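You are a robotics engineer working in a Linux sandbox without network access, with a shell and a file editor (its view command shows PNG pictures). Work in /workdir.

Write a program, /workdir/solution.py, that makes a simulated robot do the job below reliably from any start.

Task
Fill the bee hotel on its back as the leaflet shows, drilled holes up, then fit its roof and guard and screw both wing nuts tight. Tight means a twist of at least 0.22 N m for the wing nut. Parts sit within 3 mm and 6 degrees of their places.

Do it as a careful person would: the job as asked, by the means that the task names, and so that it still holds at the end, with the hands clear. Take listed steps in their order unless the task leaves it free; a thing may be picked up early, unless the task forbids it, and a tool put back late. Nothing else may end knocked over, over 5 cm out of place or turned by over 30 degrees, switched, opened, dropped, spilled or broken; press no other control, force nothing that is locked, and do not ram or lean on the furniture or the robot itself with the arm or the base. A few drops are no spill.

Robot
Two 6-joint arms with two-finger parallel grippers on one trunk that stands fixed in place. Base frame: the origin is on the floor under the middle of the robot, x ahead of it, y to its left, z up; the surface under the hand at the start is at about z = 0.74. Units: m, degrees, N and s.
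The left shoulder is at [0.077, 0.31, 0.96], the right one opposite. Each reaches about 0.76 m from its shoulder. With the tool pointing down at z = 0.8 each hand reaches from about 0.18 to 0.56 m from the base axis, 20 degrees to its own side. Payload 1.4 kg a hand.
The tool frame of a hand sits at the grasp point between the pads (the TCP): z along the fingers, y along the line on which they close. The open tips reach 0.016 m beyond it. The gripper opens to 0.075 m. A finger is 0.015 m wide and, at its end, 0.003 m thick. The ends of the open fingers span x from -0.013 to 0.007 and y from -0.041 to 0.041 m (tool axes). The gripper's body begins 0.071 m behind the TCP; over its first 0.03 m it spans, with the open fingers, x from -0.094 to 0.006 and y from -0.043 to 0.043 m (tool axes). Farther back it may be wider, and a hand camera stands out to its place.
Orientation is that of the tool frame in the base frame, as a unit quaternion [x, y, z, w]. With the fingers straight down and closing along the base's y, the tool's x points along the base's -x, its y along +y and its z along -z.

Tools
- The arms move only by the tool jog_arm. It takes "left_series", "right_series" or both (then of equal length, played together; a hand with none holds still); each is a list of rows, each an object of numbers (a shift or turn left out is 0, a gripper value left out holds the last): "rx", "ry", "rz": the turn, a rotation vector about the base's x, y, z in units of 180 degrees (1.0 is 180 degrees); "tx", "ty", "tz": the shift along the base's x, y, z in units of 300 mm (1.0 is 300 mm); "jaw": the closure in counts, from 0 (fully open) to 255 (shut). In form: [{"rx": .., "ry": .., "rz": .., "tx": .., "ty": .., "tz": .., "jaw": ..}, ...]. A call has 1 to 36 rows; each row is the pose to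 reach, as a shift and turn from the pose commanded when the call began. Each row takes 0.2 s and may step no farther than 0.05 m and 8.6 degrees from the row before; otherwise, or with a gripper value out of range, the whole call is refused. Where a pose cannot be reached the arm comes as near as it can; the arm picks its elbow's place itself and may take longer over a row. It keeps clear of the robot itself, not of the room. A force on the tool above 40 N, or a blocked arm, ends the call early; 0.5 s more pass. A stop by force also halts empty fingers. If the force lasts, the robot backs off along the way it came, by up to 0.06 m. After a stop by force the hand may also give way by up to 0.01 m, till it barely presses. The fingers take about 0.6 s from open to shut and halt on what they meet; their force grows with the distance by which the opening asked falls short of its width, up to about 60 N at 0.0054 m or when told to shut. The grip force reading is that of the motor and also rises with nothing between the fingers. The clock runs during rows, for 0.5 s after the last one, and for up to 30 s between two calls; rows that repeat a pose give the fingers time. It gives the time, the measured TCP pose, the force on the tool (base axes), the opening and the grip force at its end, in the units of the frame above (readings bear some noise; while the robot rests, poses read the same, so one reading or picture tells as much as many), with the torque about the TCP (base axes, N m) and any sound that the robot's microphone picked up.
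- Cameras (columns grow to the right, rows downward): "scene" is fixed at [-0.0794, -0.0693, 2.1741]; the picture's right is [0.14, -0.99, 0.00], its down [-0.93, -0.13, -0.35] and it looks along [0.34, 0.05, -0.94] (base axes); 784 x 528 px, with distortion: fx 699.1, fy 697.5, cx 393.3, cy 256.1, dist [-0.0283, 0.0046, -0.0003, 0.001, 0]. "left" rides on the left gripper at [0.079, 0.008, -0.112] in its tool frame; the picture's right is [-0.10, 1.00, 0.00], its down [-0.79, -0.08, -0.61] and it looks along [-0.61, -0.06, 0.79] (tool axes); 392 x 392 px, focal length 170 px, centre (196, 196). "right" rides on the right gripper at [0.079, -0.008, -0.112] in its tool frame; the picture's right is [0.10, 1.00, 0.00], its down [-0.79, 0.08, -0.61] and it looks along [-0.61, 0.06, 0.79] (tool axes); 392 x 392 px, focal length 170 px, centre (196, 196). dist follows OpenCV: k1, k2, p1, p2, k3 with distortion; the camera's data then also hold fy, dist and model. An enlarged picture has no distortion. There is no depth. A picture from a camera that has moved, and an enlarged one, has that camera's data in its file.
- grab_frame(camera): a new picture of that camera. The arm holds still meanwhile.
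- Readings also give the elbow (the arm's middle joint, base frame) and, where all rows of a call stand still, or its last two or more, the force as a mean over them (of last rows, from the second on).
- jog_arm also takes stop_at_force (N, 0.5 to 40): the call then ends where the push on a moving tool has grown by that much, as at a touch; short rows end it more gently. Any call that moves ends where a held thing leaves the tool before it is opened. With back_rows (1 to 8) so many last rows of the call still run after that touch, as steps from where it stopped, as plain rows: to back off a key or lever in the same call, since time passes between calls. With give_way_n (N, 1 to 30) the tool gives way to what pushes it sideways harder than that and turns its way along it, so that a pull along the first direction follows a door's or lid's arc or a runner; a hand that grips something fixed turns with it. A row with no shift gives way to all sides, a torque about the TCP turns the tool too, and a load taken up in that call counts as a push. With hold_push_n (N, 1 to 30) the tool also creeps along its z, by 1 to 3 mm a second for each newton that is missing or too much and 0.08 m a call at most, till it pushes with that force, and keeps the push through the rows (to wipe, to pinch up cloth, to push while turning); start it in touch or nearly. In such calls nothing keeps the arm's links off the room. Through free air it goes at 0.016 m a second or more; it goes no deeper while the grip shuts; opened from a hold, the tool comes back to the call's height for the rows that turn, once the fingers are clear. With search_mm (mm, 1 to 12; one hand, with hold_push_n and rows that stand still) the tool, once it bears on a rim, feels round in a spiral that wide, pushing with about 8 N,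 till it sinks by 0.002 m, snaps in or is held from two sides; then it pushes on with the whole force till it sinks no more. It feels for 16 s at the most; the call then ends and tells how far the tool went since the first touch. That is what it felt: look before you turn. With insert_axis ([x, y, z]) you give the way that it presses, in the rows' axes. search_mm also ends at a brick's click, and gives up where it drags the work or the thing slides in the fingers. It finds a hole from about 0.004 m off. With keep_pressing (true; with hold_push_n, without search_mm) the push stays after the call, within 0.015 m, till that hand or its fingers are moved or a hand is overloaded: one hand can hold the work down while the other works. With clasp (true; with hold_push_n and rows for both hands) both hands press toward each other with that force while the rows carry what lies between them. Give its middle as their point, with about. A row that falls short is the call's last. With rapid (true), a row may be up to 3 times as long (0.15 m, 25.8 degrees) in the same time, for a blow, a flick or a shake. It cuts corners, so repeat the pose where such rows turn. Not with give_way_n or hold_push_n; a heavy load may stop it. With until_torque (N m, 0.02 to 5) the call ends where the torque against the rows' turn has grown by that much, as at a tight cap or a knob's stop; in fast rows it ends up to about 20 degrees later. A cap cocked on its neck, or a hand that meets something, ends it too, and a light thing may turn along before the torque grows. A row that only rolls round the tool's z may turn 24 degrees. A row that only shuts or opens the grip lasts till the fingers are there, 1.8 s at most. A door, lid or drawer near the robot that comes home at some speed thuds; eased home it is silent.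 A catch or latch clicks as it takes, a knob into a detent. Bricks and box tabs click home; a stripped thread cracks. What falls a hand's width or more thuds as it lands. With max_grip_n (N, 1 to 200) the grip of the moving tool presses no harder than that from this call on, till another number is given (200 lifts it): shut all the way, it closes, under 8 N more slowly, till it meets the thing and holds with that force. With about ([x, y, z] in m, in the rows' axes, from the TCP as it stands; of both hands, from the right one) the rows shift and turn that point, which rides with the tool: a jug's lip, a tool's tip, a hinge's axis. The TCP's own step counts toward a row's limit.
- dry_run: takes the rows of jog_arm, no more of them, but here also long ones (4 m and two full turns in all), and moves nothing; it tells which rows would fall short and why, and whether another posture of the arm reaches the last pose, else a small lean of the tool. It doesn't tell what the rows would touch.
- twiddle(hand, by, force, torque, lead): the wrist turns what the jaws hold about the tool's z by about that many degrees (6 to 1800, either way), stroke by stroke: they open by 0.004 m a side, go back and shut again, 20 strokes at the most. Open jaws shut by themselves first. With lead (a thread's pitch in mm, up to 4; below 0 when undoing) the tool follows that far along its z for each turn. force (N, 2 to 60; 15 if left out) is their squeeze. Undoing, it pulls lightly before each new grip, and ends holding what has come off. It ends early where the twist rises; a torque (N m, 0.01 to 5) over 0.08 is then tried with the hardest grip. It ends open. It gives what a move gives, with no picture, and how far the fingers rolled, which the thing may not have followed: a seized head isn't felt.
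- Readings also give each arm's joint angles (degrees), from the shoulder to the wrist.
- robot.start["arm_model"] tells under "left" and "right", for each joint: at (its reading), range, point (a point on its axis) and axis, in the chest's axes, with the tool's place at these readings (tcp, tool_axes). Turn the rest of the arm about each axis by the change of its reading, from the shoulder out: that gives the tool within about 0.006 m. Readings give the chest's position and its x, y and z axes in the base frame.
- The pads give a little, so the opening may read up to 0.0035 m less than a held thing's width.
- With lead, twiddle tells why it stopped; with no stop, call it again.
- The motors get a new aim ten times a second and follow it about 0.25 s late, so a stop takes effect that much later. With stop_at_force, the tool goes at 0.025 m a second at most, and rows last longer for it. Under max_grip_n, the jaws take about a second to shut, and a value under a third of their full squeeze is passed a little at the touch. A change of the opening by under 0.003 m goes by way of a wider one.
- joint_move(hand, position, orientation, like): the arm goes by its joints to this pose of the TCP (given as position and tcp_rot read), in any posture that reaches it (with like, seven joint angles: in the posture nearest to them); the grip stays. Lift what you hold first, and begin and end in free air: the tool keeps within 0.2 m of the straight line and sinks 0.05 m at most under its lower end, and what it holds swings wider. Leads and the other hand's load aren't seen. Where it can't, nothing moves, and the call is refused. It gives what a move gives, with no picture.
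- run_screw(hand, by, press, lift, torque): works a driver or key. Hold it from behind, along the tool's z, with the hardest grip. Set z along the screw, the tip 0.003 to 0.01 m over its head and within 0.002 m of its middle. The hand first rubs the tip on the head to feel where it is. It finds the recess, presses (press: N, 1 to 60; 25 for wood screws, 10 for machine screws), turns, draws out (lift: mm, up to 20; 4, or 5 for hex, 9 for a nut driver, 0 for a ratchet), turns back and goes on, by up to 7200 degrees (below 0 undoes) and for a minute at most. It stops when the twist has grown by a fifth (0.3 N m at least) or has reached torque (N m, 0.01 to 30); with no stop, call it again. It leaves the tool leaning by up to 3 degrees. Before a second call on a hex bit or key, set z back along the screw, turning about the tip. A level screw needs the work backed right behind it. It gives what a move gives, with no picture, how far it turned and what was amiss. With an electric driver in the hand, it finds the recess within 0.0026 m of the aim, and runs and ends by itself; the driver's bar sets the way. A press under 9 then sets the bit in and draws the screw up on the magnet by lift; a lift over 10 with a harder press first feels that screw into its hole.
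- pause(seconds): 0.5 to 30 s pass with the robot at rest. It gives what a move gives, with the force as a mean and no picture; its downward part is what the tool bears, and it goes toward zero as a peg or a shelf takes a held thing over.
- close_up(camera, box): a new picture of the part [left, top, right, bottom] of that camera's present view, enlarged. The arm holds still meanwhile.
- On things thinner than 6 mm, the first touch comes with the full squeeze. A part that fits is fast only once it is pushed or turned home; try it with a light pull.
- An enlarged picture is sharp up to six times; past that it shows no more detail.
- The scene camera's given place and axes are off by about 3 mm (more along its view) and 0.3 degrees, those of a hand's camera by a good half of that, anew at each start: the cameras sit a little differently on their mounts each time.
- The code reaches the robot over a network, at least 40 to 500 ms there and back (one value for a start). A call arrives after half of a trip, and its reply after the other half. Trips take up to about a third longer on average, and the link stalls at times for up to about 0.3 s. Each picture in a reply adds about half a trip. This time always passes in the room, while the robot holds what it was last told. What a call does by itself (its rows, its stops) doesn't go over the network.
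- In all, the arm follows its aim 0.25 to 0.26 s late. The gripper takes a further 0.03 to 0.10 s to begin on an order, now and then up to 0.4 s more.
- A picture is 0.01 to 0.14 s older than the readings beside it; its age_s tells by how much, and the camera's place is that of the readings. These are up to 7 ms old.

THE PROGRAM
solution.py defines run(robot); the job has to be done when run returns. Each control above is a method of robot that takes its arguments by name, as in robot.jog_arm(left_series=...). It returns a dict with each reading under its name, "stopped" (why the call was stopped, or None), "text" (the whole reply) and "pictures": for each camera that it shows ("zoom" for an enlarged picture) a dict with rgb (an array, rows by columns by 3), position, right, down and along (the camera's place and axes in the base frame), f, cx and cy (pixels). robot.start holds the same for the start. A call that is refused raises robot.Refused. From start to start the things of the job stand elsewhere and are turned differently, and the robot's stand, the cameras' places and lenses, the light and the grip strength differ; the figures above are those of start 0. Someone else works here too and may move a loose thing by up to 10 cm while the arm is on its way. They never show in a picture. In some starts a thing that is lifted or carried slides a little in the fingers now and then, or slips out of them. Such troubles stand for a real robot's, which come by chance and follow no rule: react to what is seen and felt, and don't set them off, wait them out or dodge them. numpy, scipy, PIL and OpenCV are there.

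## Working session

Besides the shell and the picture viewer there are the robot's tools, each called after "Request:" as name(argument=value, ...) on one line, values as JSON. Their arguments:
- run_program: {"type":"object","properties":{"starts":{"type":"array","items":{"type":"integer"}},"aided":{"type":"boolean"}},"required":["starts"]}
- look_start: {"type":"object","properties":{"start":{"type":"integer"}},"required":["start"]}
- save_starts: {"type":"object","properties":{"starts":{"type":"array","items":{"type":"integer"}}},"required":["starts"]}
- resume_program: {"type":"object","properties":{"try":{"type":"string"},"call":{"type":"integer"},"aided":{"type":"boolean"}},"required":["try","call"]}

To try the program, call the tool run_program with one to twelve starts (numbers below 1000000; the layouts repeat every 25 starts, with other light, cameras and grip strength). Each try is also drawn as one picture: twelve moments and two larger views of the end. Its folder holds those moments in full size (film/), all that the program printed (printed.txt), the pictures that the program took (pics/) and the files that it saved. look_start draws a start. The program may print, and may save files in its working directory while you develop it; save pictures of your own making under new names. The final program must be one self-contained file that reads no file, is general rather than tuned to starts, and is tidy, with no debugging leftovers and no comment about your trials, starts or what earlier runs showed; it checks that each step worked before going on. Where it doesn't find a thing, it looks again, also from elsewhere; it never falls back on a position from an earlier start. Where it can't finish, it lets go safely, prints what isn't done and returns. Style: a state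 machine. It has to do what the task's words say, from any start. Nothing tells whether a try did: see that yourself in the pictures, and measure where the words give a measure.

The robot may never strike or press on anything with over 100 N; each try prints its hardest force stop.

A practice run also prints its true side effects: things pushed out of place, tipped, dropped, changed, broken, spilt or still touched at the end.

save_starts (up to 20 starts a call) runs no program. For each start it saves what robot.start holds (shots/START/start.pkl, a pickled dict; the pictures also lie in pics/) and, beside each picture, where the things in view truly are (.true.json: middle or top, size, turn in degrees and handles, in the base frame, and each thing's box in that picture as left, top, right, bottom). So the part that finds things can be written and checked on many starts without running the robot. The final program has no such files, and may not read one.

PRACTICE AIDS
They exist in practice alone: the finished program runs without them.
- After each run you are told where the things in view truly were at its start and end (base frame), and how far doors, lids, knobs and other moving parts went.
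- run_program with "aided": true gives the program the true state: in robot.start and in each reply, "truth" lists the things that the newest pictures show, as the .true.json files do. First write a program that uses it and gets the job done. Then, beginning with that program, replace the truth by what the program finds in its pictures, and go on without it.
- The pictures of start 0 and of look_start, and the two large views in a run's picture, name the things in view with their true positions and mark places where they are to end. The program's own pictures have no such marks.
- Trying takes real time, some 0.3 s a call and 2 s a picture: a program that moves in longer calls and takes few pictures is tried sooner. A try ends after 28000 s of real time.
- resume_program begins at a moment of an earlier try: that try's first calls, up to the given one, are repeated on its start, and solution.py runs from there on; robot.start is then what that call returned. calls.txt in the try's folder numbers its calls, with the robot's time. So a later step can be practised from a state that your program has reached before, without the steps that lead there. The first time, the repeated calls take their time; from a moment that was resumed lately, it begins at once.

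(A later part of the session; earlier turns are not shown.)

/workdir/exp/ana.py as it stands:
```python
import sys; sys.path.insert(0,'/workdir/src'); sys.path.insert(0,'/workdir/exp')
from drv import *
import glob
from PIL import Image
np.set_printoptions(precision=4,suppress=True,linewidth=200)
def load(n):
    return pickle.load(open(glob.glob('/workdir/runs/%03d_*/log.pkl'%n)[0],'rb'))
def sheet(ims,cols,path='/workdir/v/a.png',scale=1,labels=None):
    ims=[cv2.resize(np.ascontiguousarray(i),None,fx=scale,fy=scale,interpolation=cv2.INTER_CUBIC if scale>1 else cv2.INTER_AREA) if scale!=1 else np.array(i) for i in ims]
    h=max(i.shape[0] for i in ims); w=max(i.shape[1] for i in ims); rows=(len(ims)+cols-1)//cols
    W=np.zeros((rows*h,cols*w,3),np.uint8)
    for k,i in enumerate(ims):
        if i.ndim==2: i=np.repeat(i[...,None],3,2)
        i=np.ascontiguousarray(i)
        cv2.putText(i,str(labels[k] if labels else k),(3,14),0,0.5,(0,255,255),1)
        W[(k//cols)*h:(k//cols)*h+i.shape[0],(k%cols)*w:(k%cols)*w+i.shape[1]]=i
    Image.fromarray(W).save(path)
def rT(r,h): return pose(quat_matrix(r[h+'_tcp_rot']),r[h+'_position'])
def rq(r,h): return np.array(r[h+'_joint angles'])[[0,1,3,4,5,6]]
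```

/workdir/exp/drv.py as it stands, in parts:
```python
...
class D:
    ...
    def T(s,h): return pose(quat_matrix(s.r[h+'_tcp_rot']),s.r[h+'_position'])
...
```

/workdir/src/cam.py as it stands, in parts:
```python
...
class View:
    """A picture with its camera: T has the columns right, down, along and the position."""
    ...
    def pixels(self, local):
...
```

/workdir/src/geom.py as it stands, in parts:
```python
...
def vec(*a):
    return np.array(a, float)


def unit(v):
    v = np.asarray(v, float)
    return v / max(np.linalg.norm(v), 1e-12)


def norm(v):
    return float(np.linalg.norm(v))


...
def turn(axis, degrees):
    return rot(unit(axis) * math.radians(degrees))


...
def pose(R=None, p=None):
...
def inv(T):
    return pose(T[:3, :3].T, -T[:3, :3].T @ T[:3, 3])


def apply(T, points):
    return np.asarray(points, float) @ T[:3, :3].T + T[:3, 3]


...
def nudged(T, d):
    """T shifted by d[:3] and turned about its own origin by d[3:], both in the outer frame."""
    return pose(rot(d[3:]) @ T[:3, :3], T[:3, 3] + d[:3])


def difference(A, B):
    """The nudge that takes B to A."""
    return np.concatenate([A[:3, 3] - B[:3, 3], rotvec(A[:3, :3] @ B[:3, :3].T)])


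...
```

View /workdir/v/a.png

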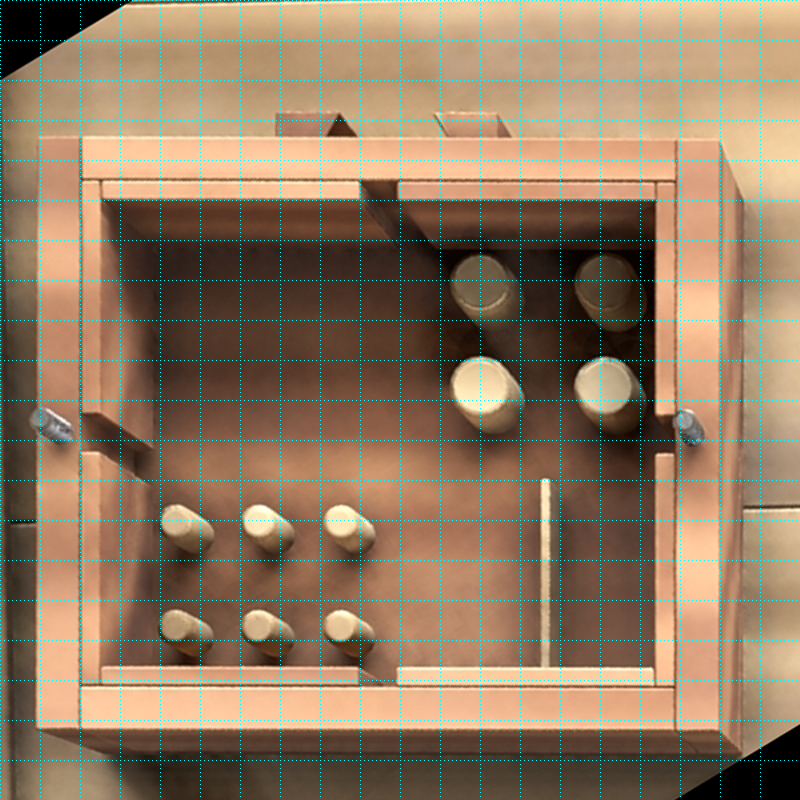

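```bash
cd /workdir; cat > src/shape.py <<'EOF'
from geom import *
from scipy.spatial import ConvexHull


class Solid:
    """A convex body, given by its corners."""

    def __init__(self, corners):
        self.corners = np.asarray(corners, float)
        planes = ConvexHull(self.corners).equations
        planes = planes[np.unique(np.round(planes, 5), axis=0, return_index=True)[1]]
        self.normals, self.offsets = planes[:, :3], planes[:, 3]

    def distance(self, points):
        """Lower bound of the distance to the body, below zero inside it."""
        return (points @ self.normals.T + self.offsets).max(-1)

    def blocks(self, eye, points, grow):
        """Which lines of sight from the eye to the points pass through the body."""
        at_eye = self.normals @ eye + self.offsets - grow
        at_point = points @ self.normals.T + (self.offsets - grow)
        slope = at_point - at_eye
        t = -at_eye / np.where(np.abs(slope) < 1e-12, 1e-12, slope)
        enter = np.where(slope < 0, t, 0.0).max(1)
        leave = np.where(slope >= 0, t, 1.0).min(1)
        return np.maximum(enter, 0.0) < np.minimum(leave, 1.0)


class Shape:
    """The model of a thing: convex solids that hide and collide, and the edges that show in a picture."""

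    def __init__(self, spacing=0.004):
        self.spacing = spacing
        self.solids, self.barrels = [], []
        self.points, self.tangents = np.zeros((0, 3)), np.zeros((0, 3))

    def _steps(self, length, least=2):
        n = max(least, int(length / self.spacing + 0.37))
        return (np.arange(n) + 0.5) / n

    def _add(self, points, tangents):
        self.points = np.vstack([self.points, points])
        self.tangents = np.vstack([self.tangents, np.broadcast_to(tangents, np.shape(points))])

    def line(self, a, b):
        a, b = np.array(a, float), np.array(b, float)
        self._add(a + np.outer(self._steps(norm(b - a)), b - a), unit(b - a))

    def path(self, corners, z):
        for a, b in zip(corners, corners[1:]):
            self.line((*a, z), (*b, z))

    def ring(self, x, y, z, radius):
        a = self._steps(2 * math.pi * radius, 10) * 2 * math.pi
        c, s = np.cos(a), np.sin(a)
        self._add(np.stack([x + radius * c, y + radius * s, np.full_like(a, z)], 1), np.stack([-s, c, 0 * a], 1))

    def prism(self, outline, z0, z1, edges=True):
        self.solids.append(Solid([(x, y, z) for x, y in outline for z in (z0, z1)]))
        if edges:
            for z in (z0, z1):
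                self.path(list(outline) + [outline[0]], z)
            for x, y in outline:
                self.line((x, y, z0), (x, y, z1))

    def box(self, x0, x1, y0, y1, z0, z1, edges=True):
        self.prism([(x0, y0), (x1, y0), (x1, y1), (x0, y1)], z0, z1, edges)

    def cylinder(self, x, y, radius, z0, z1, outline=True):
        self.prism([(x + radius * math.cos(a), y + radius * math.sin(a)) for a in np.arange(16) * math.pi / 8],
                   z0, z1, False)
        if outline:
            self.barrels.append((x, y, radius, z0 + (z1 - z0) * self._steps(z1 - z0)))

    def edges(self, eye):
        """Edge points and their directions as seen from the eye, in the thing's own frame."""
        points, tangents = [self.points], [self.tangents]
        for x, y, radius, heights in self.barrels:
            toward = math.atan2(eye[1] - y, eye[0] - x)
            half = math.acos(min(1.0, radius / max(math.hypot(eye[0] - x, eye[1] - y), 1e-9)))
            for a in (toward - half, toward + half):
                points.append(np.stack([np.full_like(heights, x + radius * math.cos(a)),
                                        np.full_like(heights, y + radius * math.sin(a)), heights], 1))
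                tangents.append(np.tile(Z, (len(heights), 1)))
        return np.vstack(points), np.vstack(tangents)

    def hides(self, eye, points, grow):
        hidden = np.zeros(len(points), bool)
        for solid in self.solids:
            hidden |= solid.blocks(eye, points, grow)
        return hidden
EOF
cat > exp/ident.py <<'EOF'
from ana import *
from shape import *
from scipy.optimize import least_squares
def prep(v,blur=0.7):
    if not hasattr(v,'img'):
        v.img=cv2.GaussianBlur(np.sqrt(v.rgb.astype(np.float32)/255+0.02),(0,0),blur)
    return v.img
def dark(v):
    if not hasattr(v,'dk'):
        f=cv2.GaussianBlur(v.rgb.astype(np.float32),(0,0),1.5); mx=f.max(2); mn=f.min(2)
        m=((f[...,0]-f[...,2]<0.12*mx+2)&(f[...,1]-f[...,0]<0.1*mx+3)&(mx<150)).astype(np.uint8)
        m=cv2.morphologyEx(m,cv2.MORPH_OPEN,np.ones((9,9),np.uint8))
        n,lab,st,_=cv2.connectedComponentsWithStats(m)
        keep=np.zeros(n,bool)
        for i in range(1,n):
            x,y,w,h,a=st[i]; keep[i]=(a>300) and (x==0 or y==0 or x+w==v.width or y+h==v.height)
        v.dk=cv2.dilate(keep[lab].astype(np.uint8),np.ones((11,11),np.uint8))>0
    return v.dk
def samples(v,shape,C,usedark=True,occ=()):
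    """C: thing pose in camera frame"""
    eye=inv(C)[:3,3]; P,Tn=shape.edges(eye)
    vis=~shape.hides(eye,P,-0.0003)
    Pc=apply(C,P); uv=v.pixels(Pc); t=v.pixels(Pc+1e-4*Tn@C[:3,:3].T)-uv
    for s,Co in occ: vis&=~s.hides(inv(Co)[:3,3],apply(inv(Co),Pc),0.0005)
    ln=np.linalg.norm(t,axis=1); t=t/np.maximum(ln,1e-9)[:,None]
    vis&=(Pc[:,2]>0.02)&(uv[:,0]>4)&(uv[:,1]>4)&(uv[:,0]<v.width-5)&(uv[:,1]<v.height-5)&(ln>0.25*1e-4*v.fx/np.maximum(Pc[:,2],.01))
    idx=np.nonzero(vis)[0]
    if usedark: idx=idx[~dark(v)[uv[idx,1].astype(int),uv[idx,0].astype(int)]]
    return idx,P,uv[idx],np.stack([-t[idx,1],t[idx,0]],1)
def search(v,uv,n,reach,sig=None):
    s=np.arange(-reach-1,reach+1.01,0.5); img=prep(v); t=np.stack([n[:,1],-n[:,0]],1)
    prof=0
    for k in (-1.5,0,1.5):
        g=(uv[:,None]+n[:,None]*s[None,:,None]+k*t[:,None]).astype(np.float32)
        prof=prof+cv2.remap(img,g[...,0],g[...,1],cv2.INTER_LINEAR,borderMode=cv2.BORDER_REPLICATE)
    G=np.linalg.norm(prof[:,2:]-prof[:,:-2],axis=2)/3; s=s[1:-1]
    pk=(G[:,1:-1]>=G[:,2:])&(G[:,1:-1]>G[:,:-2])
    sc=pk*np.minimum(G[:,1:-1],0.08+0.1*G[:,1:-1])*np.exp(-0.5*(s[1:-1]/(sig or reach*0.7))**2)
    j=sc.argmax(1)+1; i=np.arange(len(uv)); a,b,c=G[i,j-1],G[i,j],G[i,j+1]
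    off=s[j]+0.5*np.clip(0.5*(a-c)/np.minimum(a-2*b+c,-1e-9),-1,1)
    return off,np.where(sc.max(1)>0,b,0)
def grad(v,blur):
    key='g%s'%blur
    if not hasattr(v,key):
        im=cv2.GaussianBlur(prep(v),(0,0),0.8); gx=cv2.Sobel(im,-1,1,0)/8; gy=cv2.Sobel(im,-1,0,1)/8
        out=[]
        for k in range(8):
            a=k*math.pi/8; g=np.linalg.norm(gx*math.cos(a)+gy*math.sin(a),axis=2); h=np.linalg.norm(-gx*math.sin(a)+gy*math.cos(a),axis=2)
            e=np.maximum(g-h,0); e=e/(e+0.02)
            out.append(cv2.GaussianBlur(e,(0,0),blur))
        setattr(v,key,np.array(out))
    return getattr(v,key)
def coarse(v,shape,C,reach=40,rolls=(-6,-4,-2,0,2,4,6),scales=(0.95,1,1.05),usedark=True):
    idx,P,uv,n=samples(v,shape,C,False); G=grad(v,1.5)
    if usedark: G=G*(~dark(v))
    pad=reach+60; G=np.pad(G,((0,0),(pad,pad),(pad,pad))); c=uv.mean(0); best=(-1,)
    for r in rolls:
        a=math.radians(r); M=np.array([[math.cos(a),-math.sin(a)],[math.sin(a),math.cos(a)]])
        b=np.round((np.arctan2(n[:,1],n[:,0])+a)/(math.pi/8)).astype(int)%8
        for sc in scales:
            w=np.round((uv-c)@M.T*sc+c).astype(int)+pad; acc=0
            for (x,y),k in zip(w,b): acc=acc+G[k,y-reach:y+reach+1,x-reach:x+reach+1]
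            j=np.unravel_index(acc.argmax(),acc.shape)
            if acc.max()>best[0]: best=(acc.max(),(uv-c)@M.T*sc+c+vec(j[1]-reach,j[0]-reach))
    f=lambda d: np.concatenate([(v.pixels(apply(nudged(C,d),P[idx]))-best[1]).ravel(),d[3:]*100])
    return nudged(C,least_squares(f,np.zeros(6)).x)
def refine(v,shape,C,reaches=(8,6,4,3,2,2),usedark=True,occ=(),prior=(0.02,0.1)):
    C0=C
    for reach in reaches:
        idx,P,uv,n=samples(v,shape,C,usedark,occ); off,st=search(v,uv,n,reach); w0=st/(st+0.03)*(st>0.008)
        J=np.stack([((v.pixels(apply(nudged(C,e*1e-5),P[idx]))-uv)*n).sum(1)/1e-5 for e in np.eye(6)],1)
        d=np.zeros(6); W=np.diag(1/np.repeat(prior,3)**2)
        for it in range(6):
            r=off-J@d; w=w0/(1+(r/(reach*0.25))**2)**2
            d=np.linalg.solve(J.T@(J*w[:,None])+W,J.T@(w*off)+W@difference(C0,C))
        C=nudged(C,d)
    r=off-J@d
    return C,float(np.mean((np.abs(r)<0.7)&(st>0.008))),float(np.sqrt((w*r*r).sum()/w.sum()))
def overlay(v,items,scale=2,usedark=True):
    im=cv2.resize(v.rgb,None,fx=scale,fy=scale,interpolation=cv2.INTER_CUBIC)
    for shape,C in items:
        idx,P,uv,n=samples(v,shape,C,usedark)
        for u in uv: cv2.circle(im,(int((u[0]+.5)*scale*16-8),int((u[1]+.5)*scale*16-8)),16,(0,255,255),-1,cv2.LINE_AA,4)
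    return im
def joint_ident(build,par,free,views,Cs,reach=3,usedark=True,rounds=4):
    for rd in range(rounds):
        shape=build(par); H=np.zeros((len(free),)*2); g=np.zeros(len(free)); shapes=[build({**par,k:par[k]+1e-6}) for k in free]
        for i,v in enumerate(views):
            Cs[i]=refine(v,shape,Cs[i],(reach,2),usedark)[0]; C=Cs[i]
            idx,P,uv,n=samples(v,shape,C,usedark); off,st=search(v,uv,n,reach); w=st/(st+0.03)*(st>0.008)/(1+(off/(reach*0.4))**2)**2
            eye=inv(C)[:3,3]
            Jp=np.stack([((v.pixels(apply(nudged(C,e*1e-5),P[idx]))-uv)*n).sum(1)/1e-5 for e in np.eye(6)],1)
            Js=np.stack([((v.pixels(apply(C,s.edges(eye)[0][idx]))-uv)*n).sum(1)/1e-6 for s in shapes],1)
            A=Jp.T@(Jp*w[:,None])+np.eye(6); B=Jp.T@(Js*w[:,None]); K=np.linalg.solve(A,B)
            H+=Js.T@(Js*w[:,None])-B.T@K; g+=Js.T@(w*off)-K.T@(Jp.T@(w*off))
        H+=np.eye(len(free))/0.002**2; d=np.linalg.solve(H,g)
        for k,x in zip(free,d): par[k]+=x
    sd=np.sqrt(np.diag(np.linalg.inv(H)))
    print(' '.join('%s=%.2f(%.2f)'%(k,par[k]*1000,s*1000) for k,s in zip(free,sd)))
    return par
EOF
cat > exp/case_id.py <<'EOF'
from ident import *
par=dict(hx=.085,hy=.0737,top=.070,ix=.069,iy=.0585,gx=.0742,gy=.063,g=.0047,floor=.011,sx=.0795,sr=.003,stop=.094,
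 cx0=-.0365,cdx=.0205,cy0=-.031,cdy=.013,cr=.0047,ct=.033,cc=.001,tx0=.0365,tdx=.015,ty0=.031,tdy=.0125,tr=.0082,tt=.033,tc=.001,
 bx=.0365,bw=.0012,by=-.008,bt=.03)
def build(p):
    globals().update(p); s=Shape()
    s.box(-hx,hx,-hy,hy,0,floor,False)
    for a in (-1,1):
        s.box(a*gx,a*hx,-hy,hy,0,top,False); s.box(-hx,hx,a*gy,a*hy,0,top,False)
        for b in (-1,1):
            s.box(a*ix,a*hx,b*g,b*hy,0,top,False); s.box(a*g,a*hx,b*iy,b*hy,0,top,False)
            s.path([(a*gx,0),(a*gx,b*g),(a*ix,b*g),(a*ix,b*iy),(a*g,b*iy),(a*g,b*gy),(0,b*gy)],top)
            s.line((a*hx,b*hy,0),(a*hx,b*hy,top)); s.line((a*ix,b*g,floor),(a*ix,b*g,top)); s.line((a*g,b*iy,floor),(a*g,b*iy,top))
            s.cylinder(tx0+a*tdx,ty0+b*tdy,tr,floor,tt-tc); s.ring(tx0+a*tdx,ty0+b*tdy,tt,tr-tc)
        for b in (-1,0,1):
            s.cylinder(cx0+b*cdx,cy0+a*cdy,cr,floor,ct-cc); s.ring(cx0+b*cdx,cy0+a*cdy,ct,cr-cc)
        s.cylinder(a*sx,0,sr,top,stop); s.ring(a*sx,0,stop,sr)
    o=[(-hx,-hy),(hx,-hy),(hx,hy),(-hx,hy),(-hx,-hy)]
    s.path(o,top); s.path(o,0)
    s.box(bx-bw,bx+bw,-iy,by,floor,bt)
    return s
if __name__=='__main__':
    L=load(4); zs=[e for e in L if e['kind']=='zoom'][1:]
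    W=pose(turn(Z,-91),vec(0.367-.0045,-0.019,0.74)); shape=build(par); views=[];Cs=[];ims=[]
    for e in zs:
        v=View(e['pic']); C=coarse(v,shape,inv(v.T)@W); C,q,rms=refine(v,shape,C,(10,8,8,6,6,4,3,2,2)); print(e['cam'],'%.2f %.2f'%(q,rms),difference(W@inv(C),v.T)*np.repeat([1000,57.3],3))
        views.append(v);Cs.append(C)
    pickle.dump(Cs,open('/workdir/v/Cs.pkl','wb'))
    sheet([overlay(views[i],[(shape,Cs[i])]) for i in (0,2,9,25)],2)
EOF
cd exp; time python3 case_id.py
```

```text
right 0.69 0.27 [15.8837 -5.3741 -3.3225 -1.9118  2.8848  0.9682]
right 0.63 0.25 [11.4048 -3.2279 -6.6294 -1.4306  2.6936  1.4016]
right 0.62 0.27 [15.3994 -4.6751 -3.505  -2.49    2.1934  0.7583]
right 0.67 0.26 [13.2382 -6.6572 -2.9815 -1.6211  3.0911  1.2548]
right 0.70 0.23 [10.092  -9.84   -3.5484 -2.0034  2.5415  1.2605]
right 0.66 0.26 [14.2987 -5.9857 -2.2882 -2.3142  2.8399  1.2671]
right 0.61 0.24 [ 13.3149 -11.1436  -3.819   -2.8962   1.9878   1.1881]
right 0.62 0.26 [12.451  -6.4451 -2.9547 -1.262   3.1211  1.1165]
right 0.64 0.24 [13.1377 -8.1551 -1.1877 -1.9678  2.7045  0.9922]
right 0.69 0.25 [  4.43   -10.1781  -5.0827  -1.4006   3.13     1.2994]
right 0.46 0.32 [11.5113  4.4764  5.1969 -5.4251  2.1092  1.0161]
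right 0.64 0.28 [13.88   -4.4463 -7.7037 -2.3041  2.4927  1.1134]
right 0.66 0.24 [12.2616 -7.3351 -1.9132 -2.0886  2.5348  1.1891]
right 0.65 0.23 [ 9.3932 -9.4163 -2.5318 -1.7008  2.5177  1.2475]
right 0.62 0.25 [ 11.3226 -12.7844  -3.1076  -2.6822   2.4509   1.1438]
right 0.65 0.24 [12.4309 -6.3025 -3.755  -2.0421  2.3314  1.2277]
right 0.63 0.23 [ 12.0459 -12.1032  -2.1273  -2.2856   2.6192   1.0962]
right 0.66 0.22 [  8.7165 -10.4198  -1.4406  -1.8195   2.9211   1.3113]
right 0.67 0.24 [ 11.0489 -11.1431  -2.6134  -2.3087   2.4408   0.9023]
right 0.68 0.26 [  6.5549 -13.7335  -7.522   -2.6485   2.7396   1.2178]
right 0.64 0.24 [ 10.1251 -13.7736  -3.5832  -2.843    2.4828   1.2065]
right 0.62 0.27 [11.4229 -0.3706 -8.6633 -2.4553  2.524   1.4151]
left 0.55 0.28 [ 2.9488  4.0312 -4.9888  0.4104  0.2834 -1.5419]
left 0.62 0.27 [ 5.3921  4.9605 -3.6384  0.8486  0.8412 -1.4213]
left 0.67 0.26 [ 1.5952  4.5016 -4.7353  0.2292  0.633  -1.7423]
left 0.57 0.30 [ 3.4609  2.4299 -4.064   0.8684  0.2668 -1.8679]
left 0.60 0.25 [ 3.7741  5.7187 -4.4736  1.0172  0.5267 -1.4077]
left 0.59 0.31 [ 3.9979  0.7972 -5.0864  0.8423  0.2544 -1.7353]
left 0.58 0.27 [ 1.7146  1.5486 -5.026   0.2695  0.1735 -1.7529]
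left 0.56 0.28 [ 3.9585  1.88   -5.0049  0.5755  0.3146 -1.6873]
left 0.58 0.28 [ 1.4779  2.8945 -5.1323 -0.2733  0.5063 -1.5044]
left 0.62 0.24 [ 1.1148  4.2773 -6.1195  0.4827 -0.2852 -1.4027]
left 0.65 0.24 [ 3.7499  5.4108 -4.8373  0.5906  0.1175 -1.1977]
left 0.62 0.27 [ 2.0782  3.9968 -4.6303  0.4662  0.1844 -1.7749]
left 0.59 0.28 [ 2.4673  3.3044 -5.2877  0.2627  0.0495 -1.4291]
left 0.62 0.24 [-2.7005  3.6339 -4.5367  0.4349  0.1769 -1.7271]
left 0.56 0.30 [ 4.8547  0.9407 -7.0496 -0.1538  0.6309 -2.0073]
left 0.61 0.24 [ 1.1086  5.3539 -4.8389  0.5705  0.5207 -1.6277]
left 0.56 0.29 [ 3.2998  2.203   0.7752  1.8569  1.6898 -1.2872]
left 0.59 0.29 [ 3.8837 -0.2899 -7.0506 -0.2657  0.8592 -1.6579]
left 0.59 0.30 [ 2.9847  2.8336 -5.2221  0.3561 -0.0621 -1.6114]
left 0.64 0.24 [ 2.3166  5.4685 -5.2904  0.6625  0.3032 -1.6129]
left 0.65 0.26 [ 0.57    4.5297 -5.4347  1.0853  0.4244 -1.835 ]
left 0.53 0.28 [ 4.7563  1.9096 -7.0555 -0.6204  0.644  -1.3163]
real	0m11.377s
user	0m10.775s
sys	0m0.576s
```

View /workdir/v/a.png

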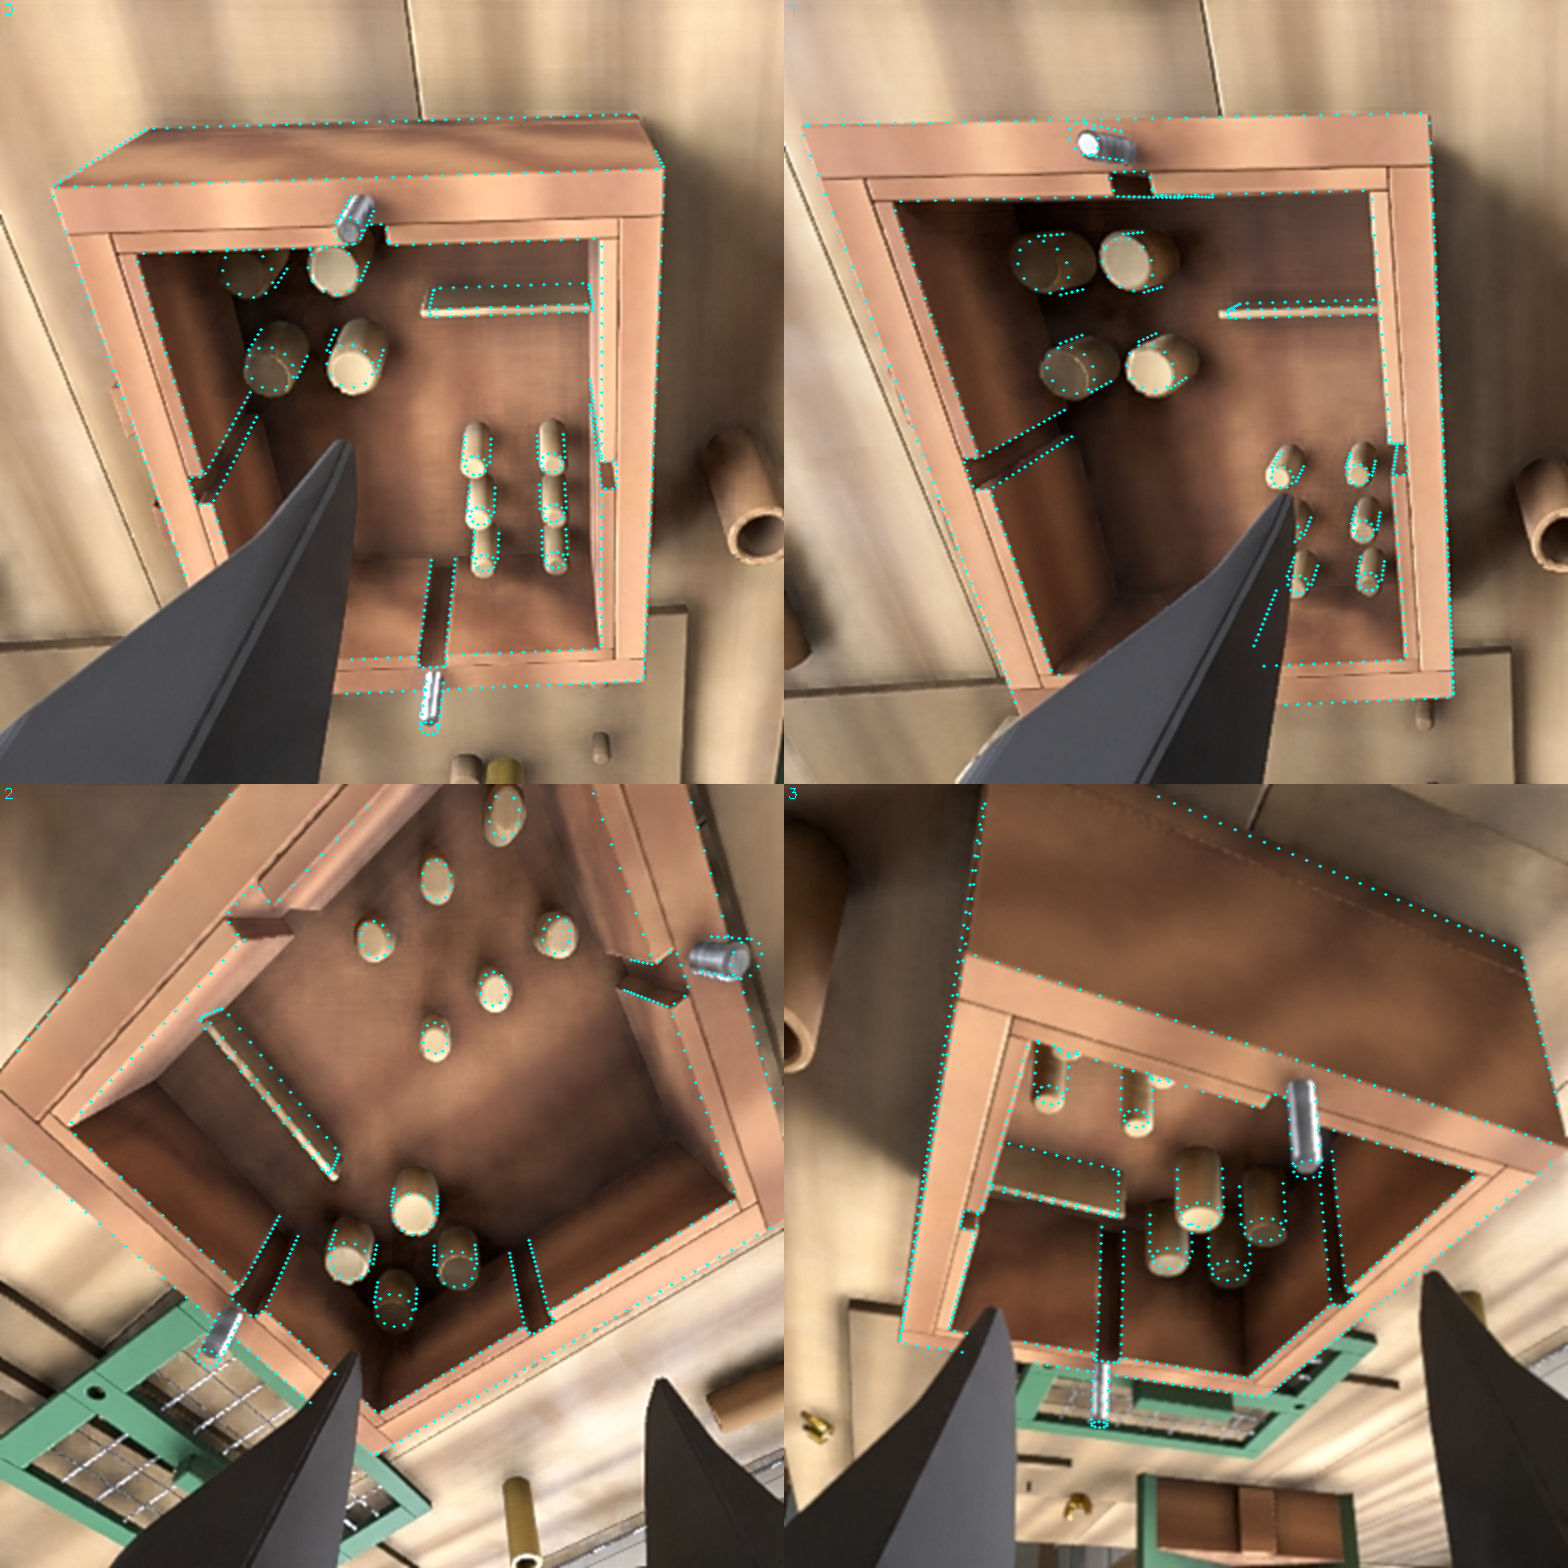

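```bash
cd /workdir/exp; cat > t2.py <<'EOF'
from case_id import *
L=load(4); zs=[e for e in L if e['kind']=='zoom'][1:]
views=[View(e['pic']) for e in zs]; Cs=pickle.load(open('/workdir/v/Cs.pkl','rb'))
free=[k for k in par if k not in ('hx','floor')]
for reach in (5,4,3,2): joint_ident(build,par,free,views,Cs,reach,rounds=3)
shape=build(par)
q=[refine(v,shape,C,(3,2,2)) for v,C in zip(views,Cs)]; print(np.round([x[1] for x in q],2)); Cs=[x[0] for x in q]
pickle.dump((Cs,par),open('/workdir/v/Cs2.pkl','wb'))
EOF
time python3 t2.py
```

```text
hy=73.92(0.02) top=71.54(0.07) ix=69.10(0.02) iy=58.27(0.02) gx=74.11(0.05) gy=63.20(0.04) g=4.58(0.02) sx=78.78(0.03) sr=2.75(0.02) stop=94.46(0.10) cx0=-36.44(0.03) cdx=21.14(0.03) cy0=-30.74(0.02) cdy=13.48(0.02) cr=4.53(0.02) ct=37.28(0.08) cc=0.61(0.03) tx0=36.53(0.03) tdx=15.92(0.02) ty0=31.02(0.03) tdy=13.19(0.02) tr=8.19(0.02) tt=37.42(0.07) tc=0.69(0.03) bx=36.55(0.03) bw=1.15(0.02) by=-5.88(0.06) bt=31.36(0.07)
hy=73.96(0.02) top=71.67(0.07) ix=69.10(0.02) iy=58.28(0.02) gx=74.11(0.05) gy=63.23(0.04) g=4.59(0.02) sx=78.60(0.03) sr=2.75(0.02) stop=94.14(0.10) cx0=-36.43(0.03) cdx=21.16(0.03) cy0=-30.76(0.02) cdy=13.50(0.02) cr=4.55(0.02) ct=37.50(0.08) cc=0.67(0.03) tx0=36.52(0.03) tdx=15.94(0.02) ty0=31.03(0.03) tdy=13.24(0.02) tr=8.20(0.02) tt=37.71(0.07) tc=0.81(0.03) bx=36.57(0.03) bw=1.16(0.02) by=-5.40(0.06) bt=31.50(0.08)
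hy=73.97(0.02) top=71.74(0.07) ix=69.10(0.02) iy=58.27(0.02) gx=74.12(0.05) gy=63.25(0.04) g=4.60(0.02) sx=78.54(0.04) sr=2.77(0.02) stop=94.03(0.10) cx0=-36.45(0.03) cdx=21.16(0.03) cy0=-30.81(0.02) cdy=13.51(0.02) cr=4.61(0.02) ct=37.64(0.08) cc=0.77(0.03) tx0=36.53(0.03) tdx=15.95(0.02) ty0=31.02(0.03) tdy=13.25(0.02) tr=8.21(0.02) tt=37.82(0.08) tc=0.85(0.03) bx=36.57(0.03) bw=1.17(0.02) by=-5.16(0.06) bt=31.57(0.08)
hy=73.99(0.02) top=71.84(0.08) ix=69.09(0.02) iy=58.26(0.02) gx=74.13(0.05) gy=63.27(0.04) g=4.61(0.02) sx=78.56(0.04) sr=2.85(0.02) stop=93.95(0.12) cx0=-36.46(0.03) cdx=21.16(0.03) cy0=-30.88(0.02) cdy=13.52(0.02) cr=4.66(0.02) ct=37.80(0.09) cc=0.86(0.03) tx0=36.54(0.03) tdx=15.96(0.02) ty0=31.02(0.03) tdy=13.27(0.02) tr=8.21(0.02) tt=37.94(0.09) tc=0.89(0.03) bx=36.57(0.03) bw=1.18(0.03) by=-5.05(0.06) bt=31.68(0.09)
[0.83 0.81 0.8  0.85 0.87 0.88 0.84 0.84 0.8  0.79 0.56 0.74 0.8  0.86 0.85 0.88 0.87 0.85 0.85 0.9  0.91 0.7  0.81 0.82 0.83 0.81 0.85 0.72 0.78 0.71 0.66 0.85 0.87 0.86 0.81 0.84 0.69 0.84 0.85
 0.72 0.76 0.88 0.9  0.63]
real	0m20.725s
user	0m20.582s
sys	0m0.240s
```

```bash
cd /workdir/exp; cat > t3.py <<'EOF'
from case_id import *
L=load(4); zs=[e for e in L if e['kind']=='zoom'][1:]
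views=[View(e['pic']) for e in zs]; Cs,par=pickle.load(open('/workdir/v/Cs2.pkl','rb'))
shape=build(par); Q=[]
for i,v in enumerate(views):
    best=refine(v,shape,Cs[i],(3,2,2))
    if best[1]<0.85:
        rng=np.random.default_rng(i)
        for k in range(12):
            c=refine(v,shape,nudged(Cs[i],rng.normal(size=6)*np.repeat([.001,.03],3)),(6,4,3,2,2))
            if c[1]>best[1]: best=c
    Cs[i]=best[0]; Q.append(best[1])
print(np.round(Q,2)); pickle.dump((Cs,par),open('/workdir/v/Cs3.pkl','wb'))
W=pose(turn(Z,-91),vec(0.367-.0045,-0.019,0.74))
for h in ('right','left'):
  for e,v,C,q in zip(zs,views,Cs,Q):
    if e['cam']!=h: continue
    T=rT(e['r'],h); M=inv(T)@v.T
    Tt=W@inv(C)@inv(M); d=difference(Tt,T)
    print(h[0],'%.2f'%q,rq(e['r'],h),np.round(d[:3]*1000,1),np.round(d[3:]*57.3,2),np.round(T[:3,:3].T@d[3:]*57.3,2))
EOF
time python3 t3.py
```

```text
[0.83 0.82 0.8  0.85 0.88 0.87 0.85 0.84 0.81 0.79 0.84 0.74 0.8  0.86 0.85 0.88 0.87 0.85 0.85 0.89 0.91 0.7  0.81 0.83 0.83 0.81 0.85 0.73 0.79 0.72 0.66 0.86 0.86 0.85 0.81 0.84 0.7  0.84 0.85
 0.72 0.76 0.87 0.9  0.65]
r 0.83 [ 46.8  21.9  88.1  68.6  89.3 -34.4] [ 7.2 -8.9 -4.3] [-2.02  2.32  0.81] [-2.01  2.34 -0.76]
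r 0.82 [ 33.9  12.1 103.9  46.2  79.1 -51.3] [ 4.3 -5.4 -6.6] [-1.72  2.47  1.3 ] [-2.71  1.71 -0.65]
r 0.80 [ 57.4  35.3  75.3  75.6  92.7 -24. ] [  9.4 -10.1  -4.3] [-2.45  2.14  0.77] [-1.65  2.74 -0.97]
r 0.85 [ 36.3  29.6  75.1  66.1  86.8 -21.2] [ 4.9 -8.5 -5. ] [-1.78  2.73  1.14] [-1.53  2.95 -0.91]
r 0.88 [ 39.1  -2.8 116.2  42.3  90.9   2.4] [  4.7 -10.4  -7.5] [-2.19  2.58  1.21] [-0.3   3.38 -1.18]
r 0.87 [ 43.7   3.1 114.5  44.9  98.  -35. ] [ 6.6 -9.  -6.1] [-2.33  2.61  1.15] [-2.28  2.46 -1.54]
r 0.85 [ 53.5  17.9 100.8  42.3  92.1   5.3] [  8.3 -14.   -8.5] [-2.97  1.99  1.21] [ 0.09  3.54 -1.33]
r 0.84 [ 33.8  32.6  79.1  60.6  90.5 -23.3] [ 4.8 -8.1 -4.1] [-1.46  2.92  1.07] [-1.78  2.75 -1.03]
r 0.81 [ 44.6  19.7 100.6  57.5  90.   -5.5] [  6.2 -11.1  -3.4] [-2.13  2.6   0.95] [-0.66  3.3  -0.94]
r 0.79 [35.3 34.7 81.8 54.7 93.8 76.7] [ -0.5 -10.8  -6.5] [-1.41  3.14  1.35] [ 3.    1.6  -1.45]
r 0.84 [ 43.9  12.6 111.5  37.7  75.  -38. ] [ 6.9 -9.5 -7.2] [-2.34  2.14  1.13] [-2.19  2.55 -0.28]
r 0.74 [ 51.8  27.2  95.8  47.7  93.6 -60.6] [ 7.2 -9.4 -7.6] [-2.41  2.27  1.08] [-3.04  1.18 -1.22]
r 0.80 [44.8 17.  98.4 58.7 89.6 -7.9] [  5.6 -10.2  -4.4] [-2.24  2.5   1.17] [-0.76  3.29 -1.12]
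r 0.86 [ 38.5   8.7 107.1  55.1  81.9  18.8] [  3.3 -10.8  -5.2] [-1.8   2.54  1.23] [ 0.69  3.19 -0.73]
r 0.85 [ 50.5  17.4 105.8  40.4  98.9  28.7] [  6.6 -14.7  -7.5] [-2.78  2.46  1.17] [ 1.27  3.28 -1.65]
r 0.88 [ 45.   10.6 113.6  46.1  83.3 -27. ] [ 6.  -9.6 -5. ] [-2.33  2.35  1.18] [-1.75  2.95 -0.76]
r 0.87 [ 47.5  15.3 109.4  42.   94.3  18.1] [  6.4 -14.2  -6.5] [-2.35  2.51  1.11] [ 0.55  3.33 -1.28]
r 0.85 [ 40.1  11.5 102.3  54.2 100.1  19.8] [  2.9 -11.   -5.4] [-1.9   2.88  1.27] [ 0.46  3.21 -1.75]
r 0.85 [45.4 42.3 67.2 65.2 93.2 31.3] [  6.  -14.   -5.4] [-2.37  2.56  0.95] [ 1.57  3.06 -1.12]
r 0.89 [ 47.3   7.5 113.8  38.8 105.7  69.4] [  3.2 -14.7 -10.1] [-2.68  2.7   1.25] [ 2.94  1.72 -2.11]
r 0.91 [ 50.8   8.1 114.4  36.8 104.7  34.1] [  6.1 -15.   -8.4] [-2.86  2.45  1.25] [ 1.45  3.07 -2.06]
r 0.70 [ 43.8  26.6  97.3  36.6  78.6 -81.4] [ 4.6 -5.4 -8.7] [-2.46  2.18  1.44] [-3.49  0.3  -0.76]
l 0.81 [ 33.3  22.6  94.9  44.3  81.1 -25.7] [-0.4  3.3 -4. ] [ 0.49  0.32 -1.51] [0.55 0.58 1.4 ]
l 0.83 [ 42.9  26.5  86.4  55.2  90.  -13.8] [ 1.2  5.2 -3.4] [ 0.94  0.68 -1.41] [0.34 1.09 1.43]
l 0.83 [42.2 33.7 69.9 71.2 90.7 17. ] [-1.4  2.7 -3.7] [ 0.27  0.6  -1.72] [0.17 0.68 1.7 ]
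l 0.81 [ 36.7   8.3 118.4  26.2  76.6 -21. ] [-1.4  1.8 -4.3] [ 0.83 -0.04 -1.68] [0.46 0.76 1.65]
l 0.85 [45.5 19.8 99.5 44.9 92.   2.7] [ 0.7  5.5 -4.6] [ 1.06  0.46 -1.41] [-0.06  1.02  1.51]
l 0.73 [ 34.7  15.6 109.8  25.4  73.2 -41.8] [-0.8  1.3 -4.9] [ 0.83  0.02 -1.65] [0.81 0.58 1.55]
l 0.79 [ 32.7  23.   89.6  53.2  78.2 -34.9] [-1.8  1.1 -3.6] [ 0.33  0.27 -1.77] [0.68 0.45 1.63]
l 0.72 [ 36.5   5.5 123.6  30.3  78.2 -54.6] [-0.3  2.9 -4. ] [ 0.65  0.22 -1.53] [0.81 0.37 1.42]
l 0.66 [ 30.5  39.5  76.9  62.   86.9 -17.9] [-1.5  1.2 -3.3] [-0.21  0.59 -1.56] [0.65 0.3  1.52]
l 0.86 [ 33.4  13.1 105.8  36.1  70.8  22.5] [-0.8  2.7 -4.4] [ 0.54 -0.3  -1.39] [-0.19  0.51  1.42]
l 0.86 [43.2 22.9 89.2 52.2 84.5 -4. ] [ 1.2  5.  -3.6] [ 0.7   0.08 -1.16] [-0.08  0.66  1.18]
l 0.85 [30.3 23.1 96.9 41.6 75.7  4.2] [-1.3  2.4 -3.3] [ 0.53  0.04 -1.72] [0.07 0.74 1.64]
l 0.81 [ 32.9  12.5 110.7  40.5  73.  -30. ] [-0.7  3.2 -3.3] [ 0.43  0.06 -1.45] [0.43 0.57 1.33]
l 0.84 [ 25.4  17.2 103.8  41.6  85.5  46.7] [-2.6  1.3 -3.4] [ 0.37  0.3  -1.79] [-0.18  0.63  1.73]
l 0.70 [ 22.   38.7  59.2  70.1  71.4 -41.3] [-0.3  0.4 -3.5] [ 0.07  0.45 -1.89] [1.03 0.43 1.6 ]
l 0.84 [39.2 18.5 98.3 46.9 91.3 32.7] [-1.   3.4 -4.1] [ 0.6   0.47 -1.63] [-0.13  0.75  1.62]
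l 0.85 [ 43.1  21.3 102.1  38.2  95.   34. ] [-0.3  3.9 -4.2] [ 0.77  0.48 -1.61] [-0.17  0.77  1.67]
l 0.72 [ 27.8  44.1  48.4  86.5  78.6 -77.2] [-0.6  0.5 -3.4] [-0.18  0.68 -1.68] [ 0.92 -0.31  1.53]
l 0.76 [ 27.1  16.7 108.5  31.6  67.3 -30. ] [-0.4  2.1 -3.9] [ 0.45 -0.08 -1.53] [0.54 0.54 1.4 ]
l 0.87 [ 43.1  17.  104.   38.1  87.9  23. ] [-0.2  3.8 -4.6] [ 0.69  0.24 -1.61] [-0.04  0.75  1.6 ]
l 0.90 [ 38.7   1.7 118.   28.6  96.5  22.7] [-1.9  1.8 -5.3] [ 1.12  0.34 -1.8 ] [0.07 0.83 1.97]
l 0.65 [ 37.5  40.9  73.9  73.2  77.4 -56.3] [ 1.2  2.1 -3.3] [-0.52  0.47 -1.24] [ 0.57 -0.24  1.28]
real	0m15.713s
user	0m15.627s
sys	0m0.175s
```

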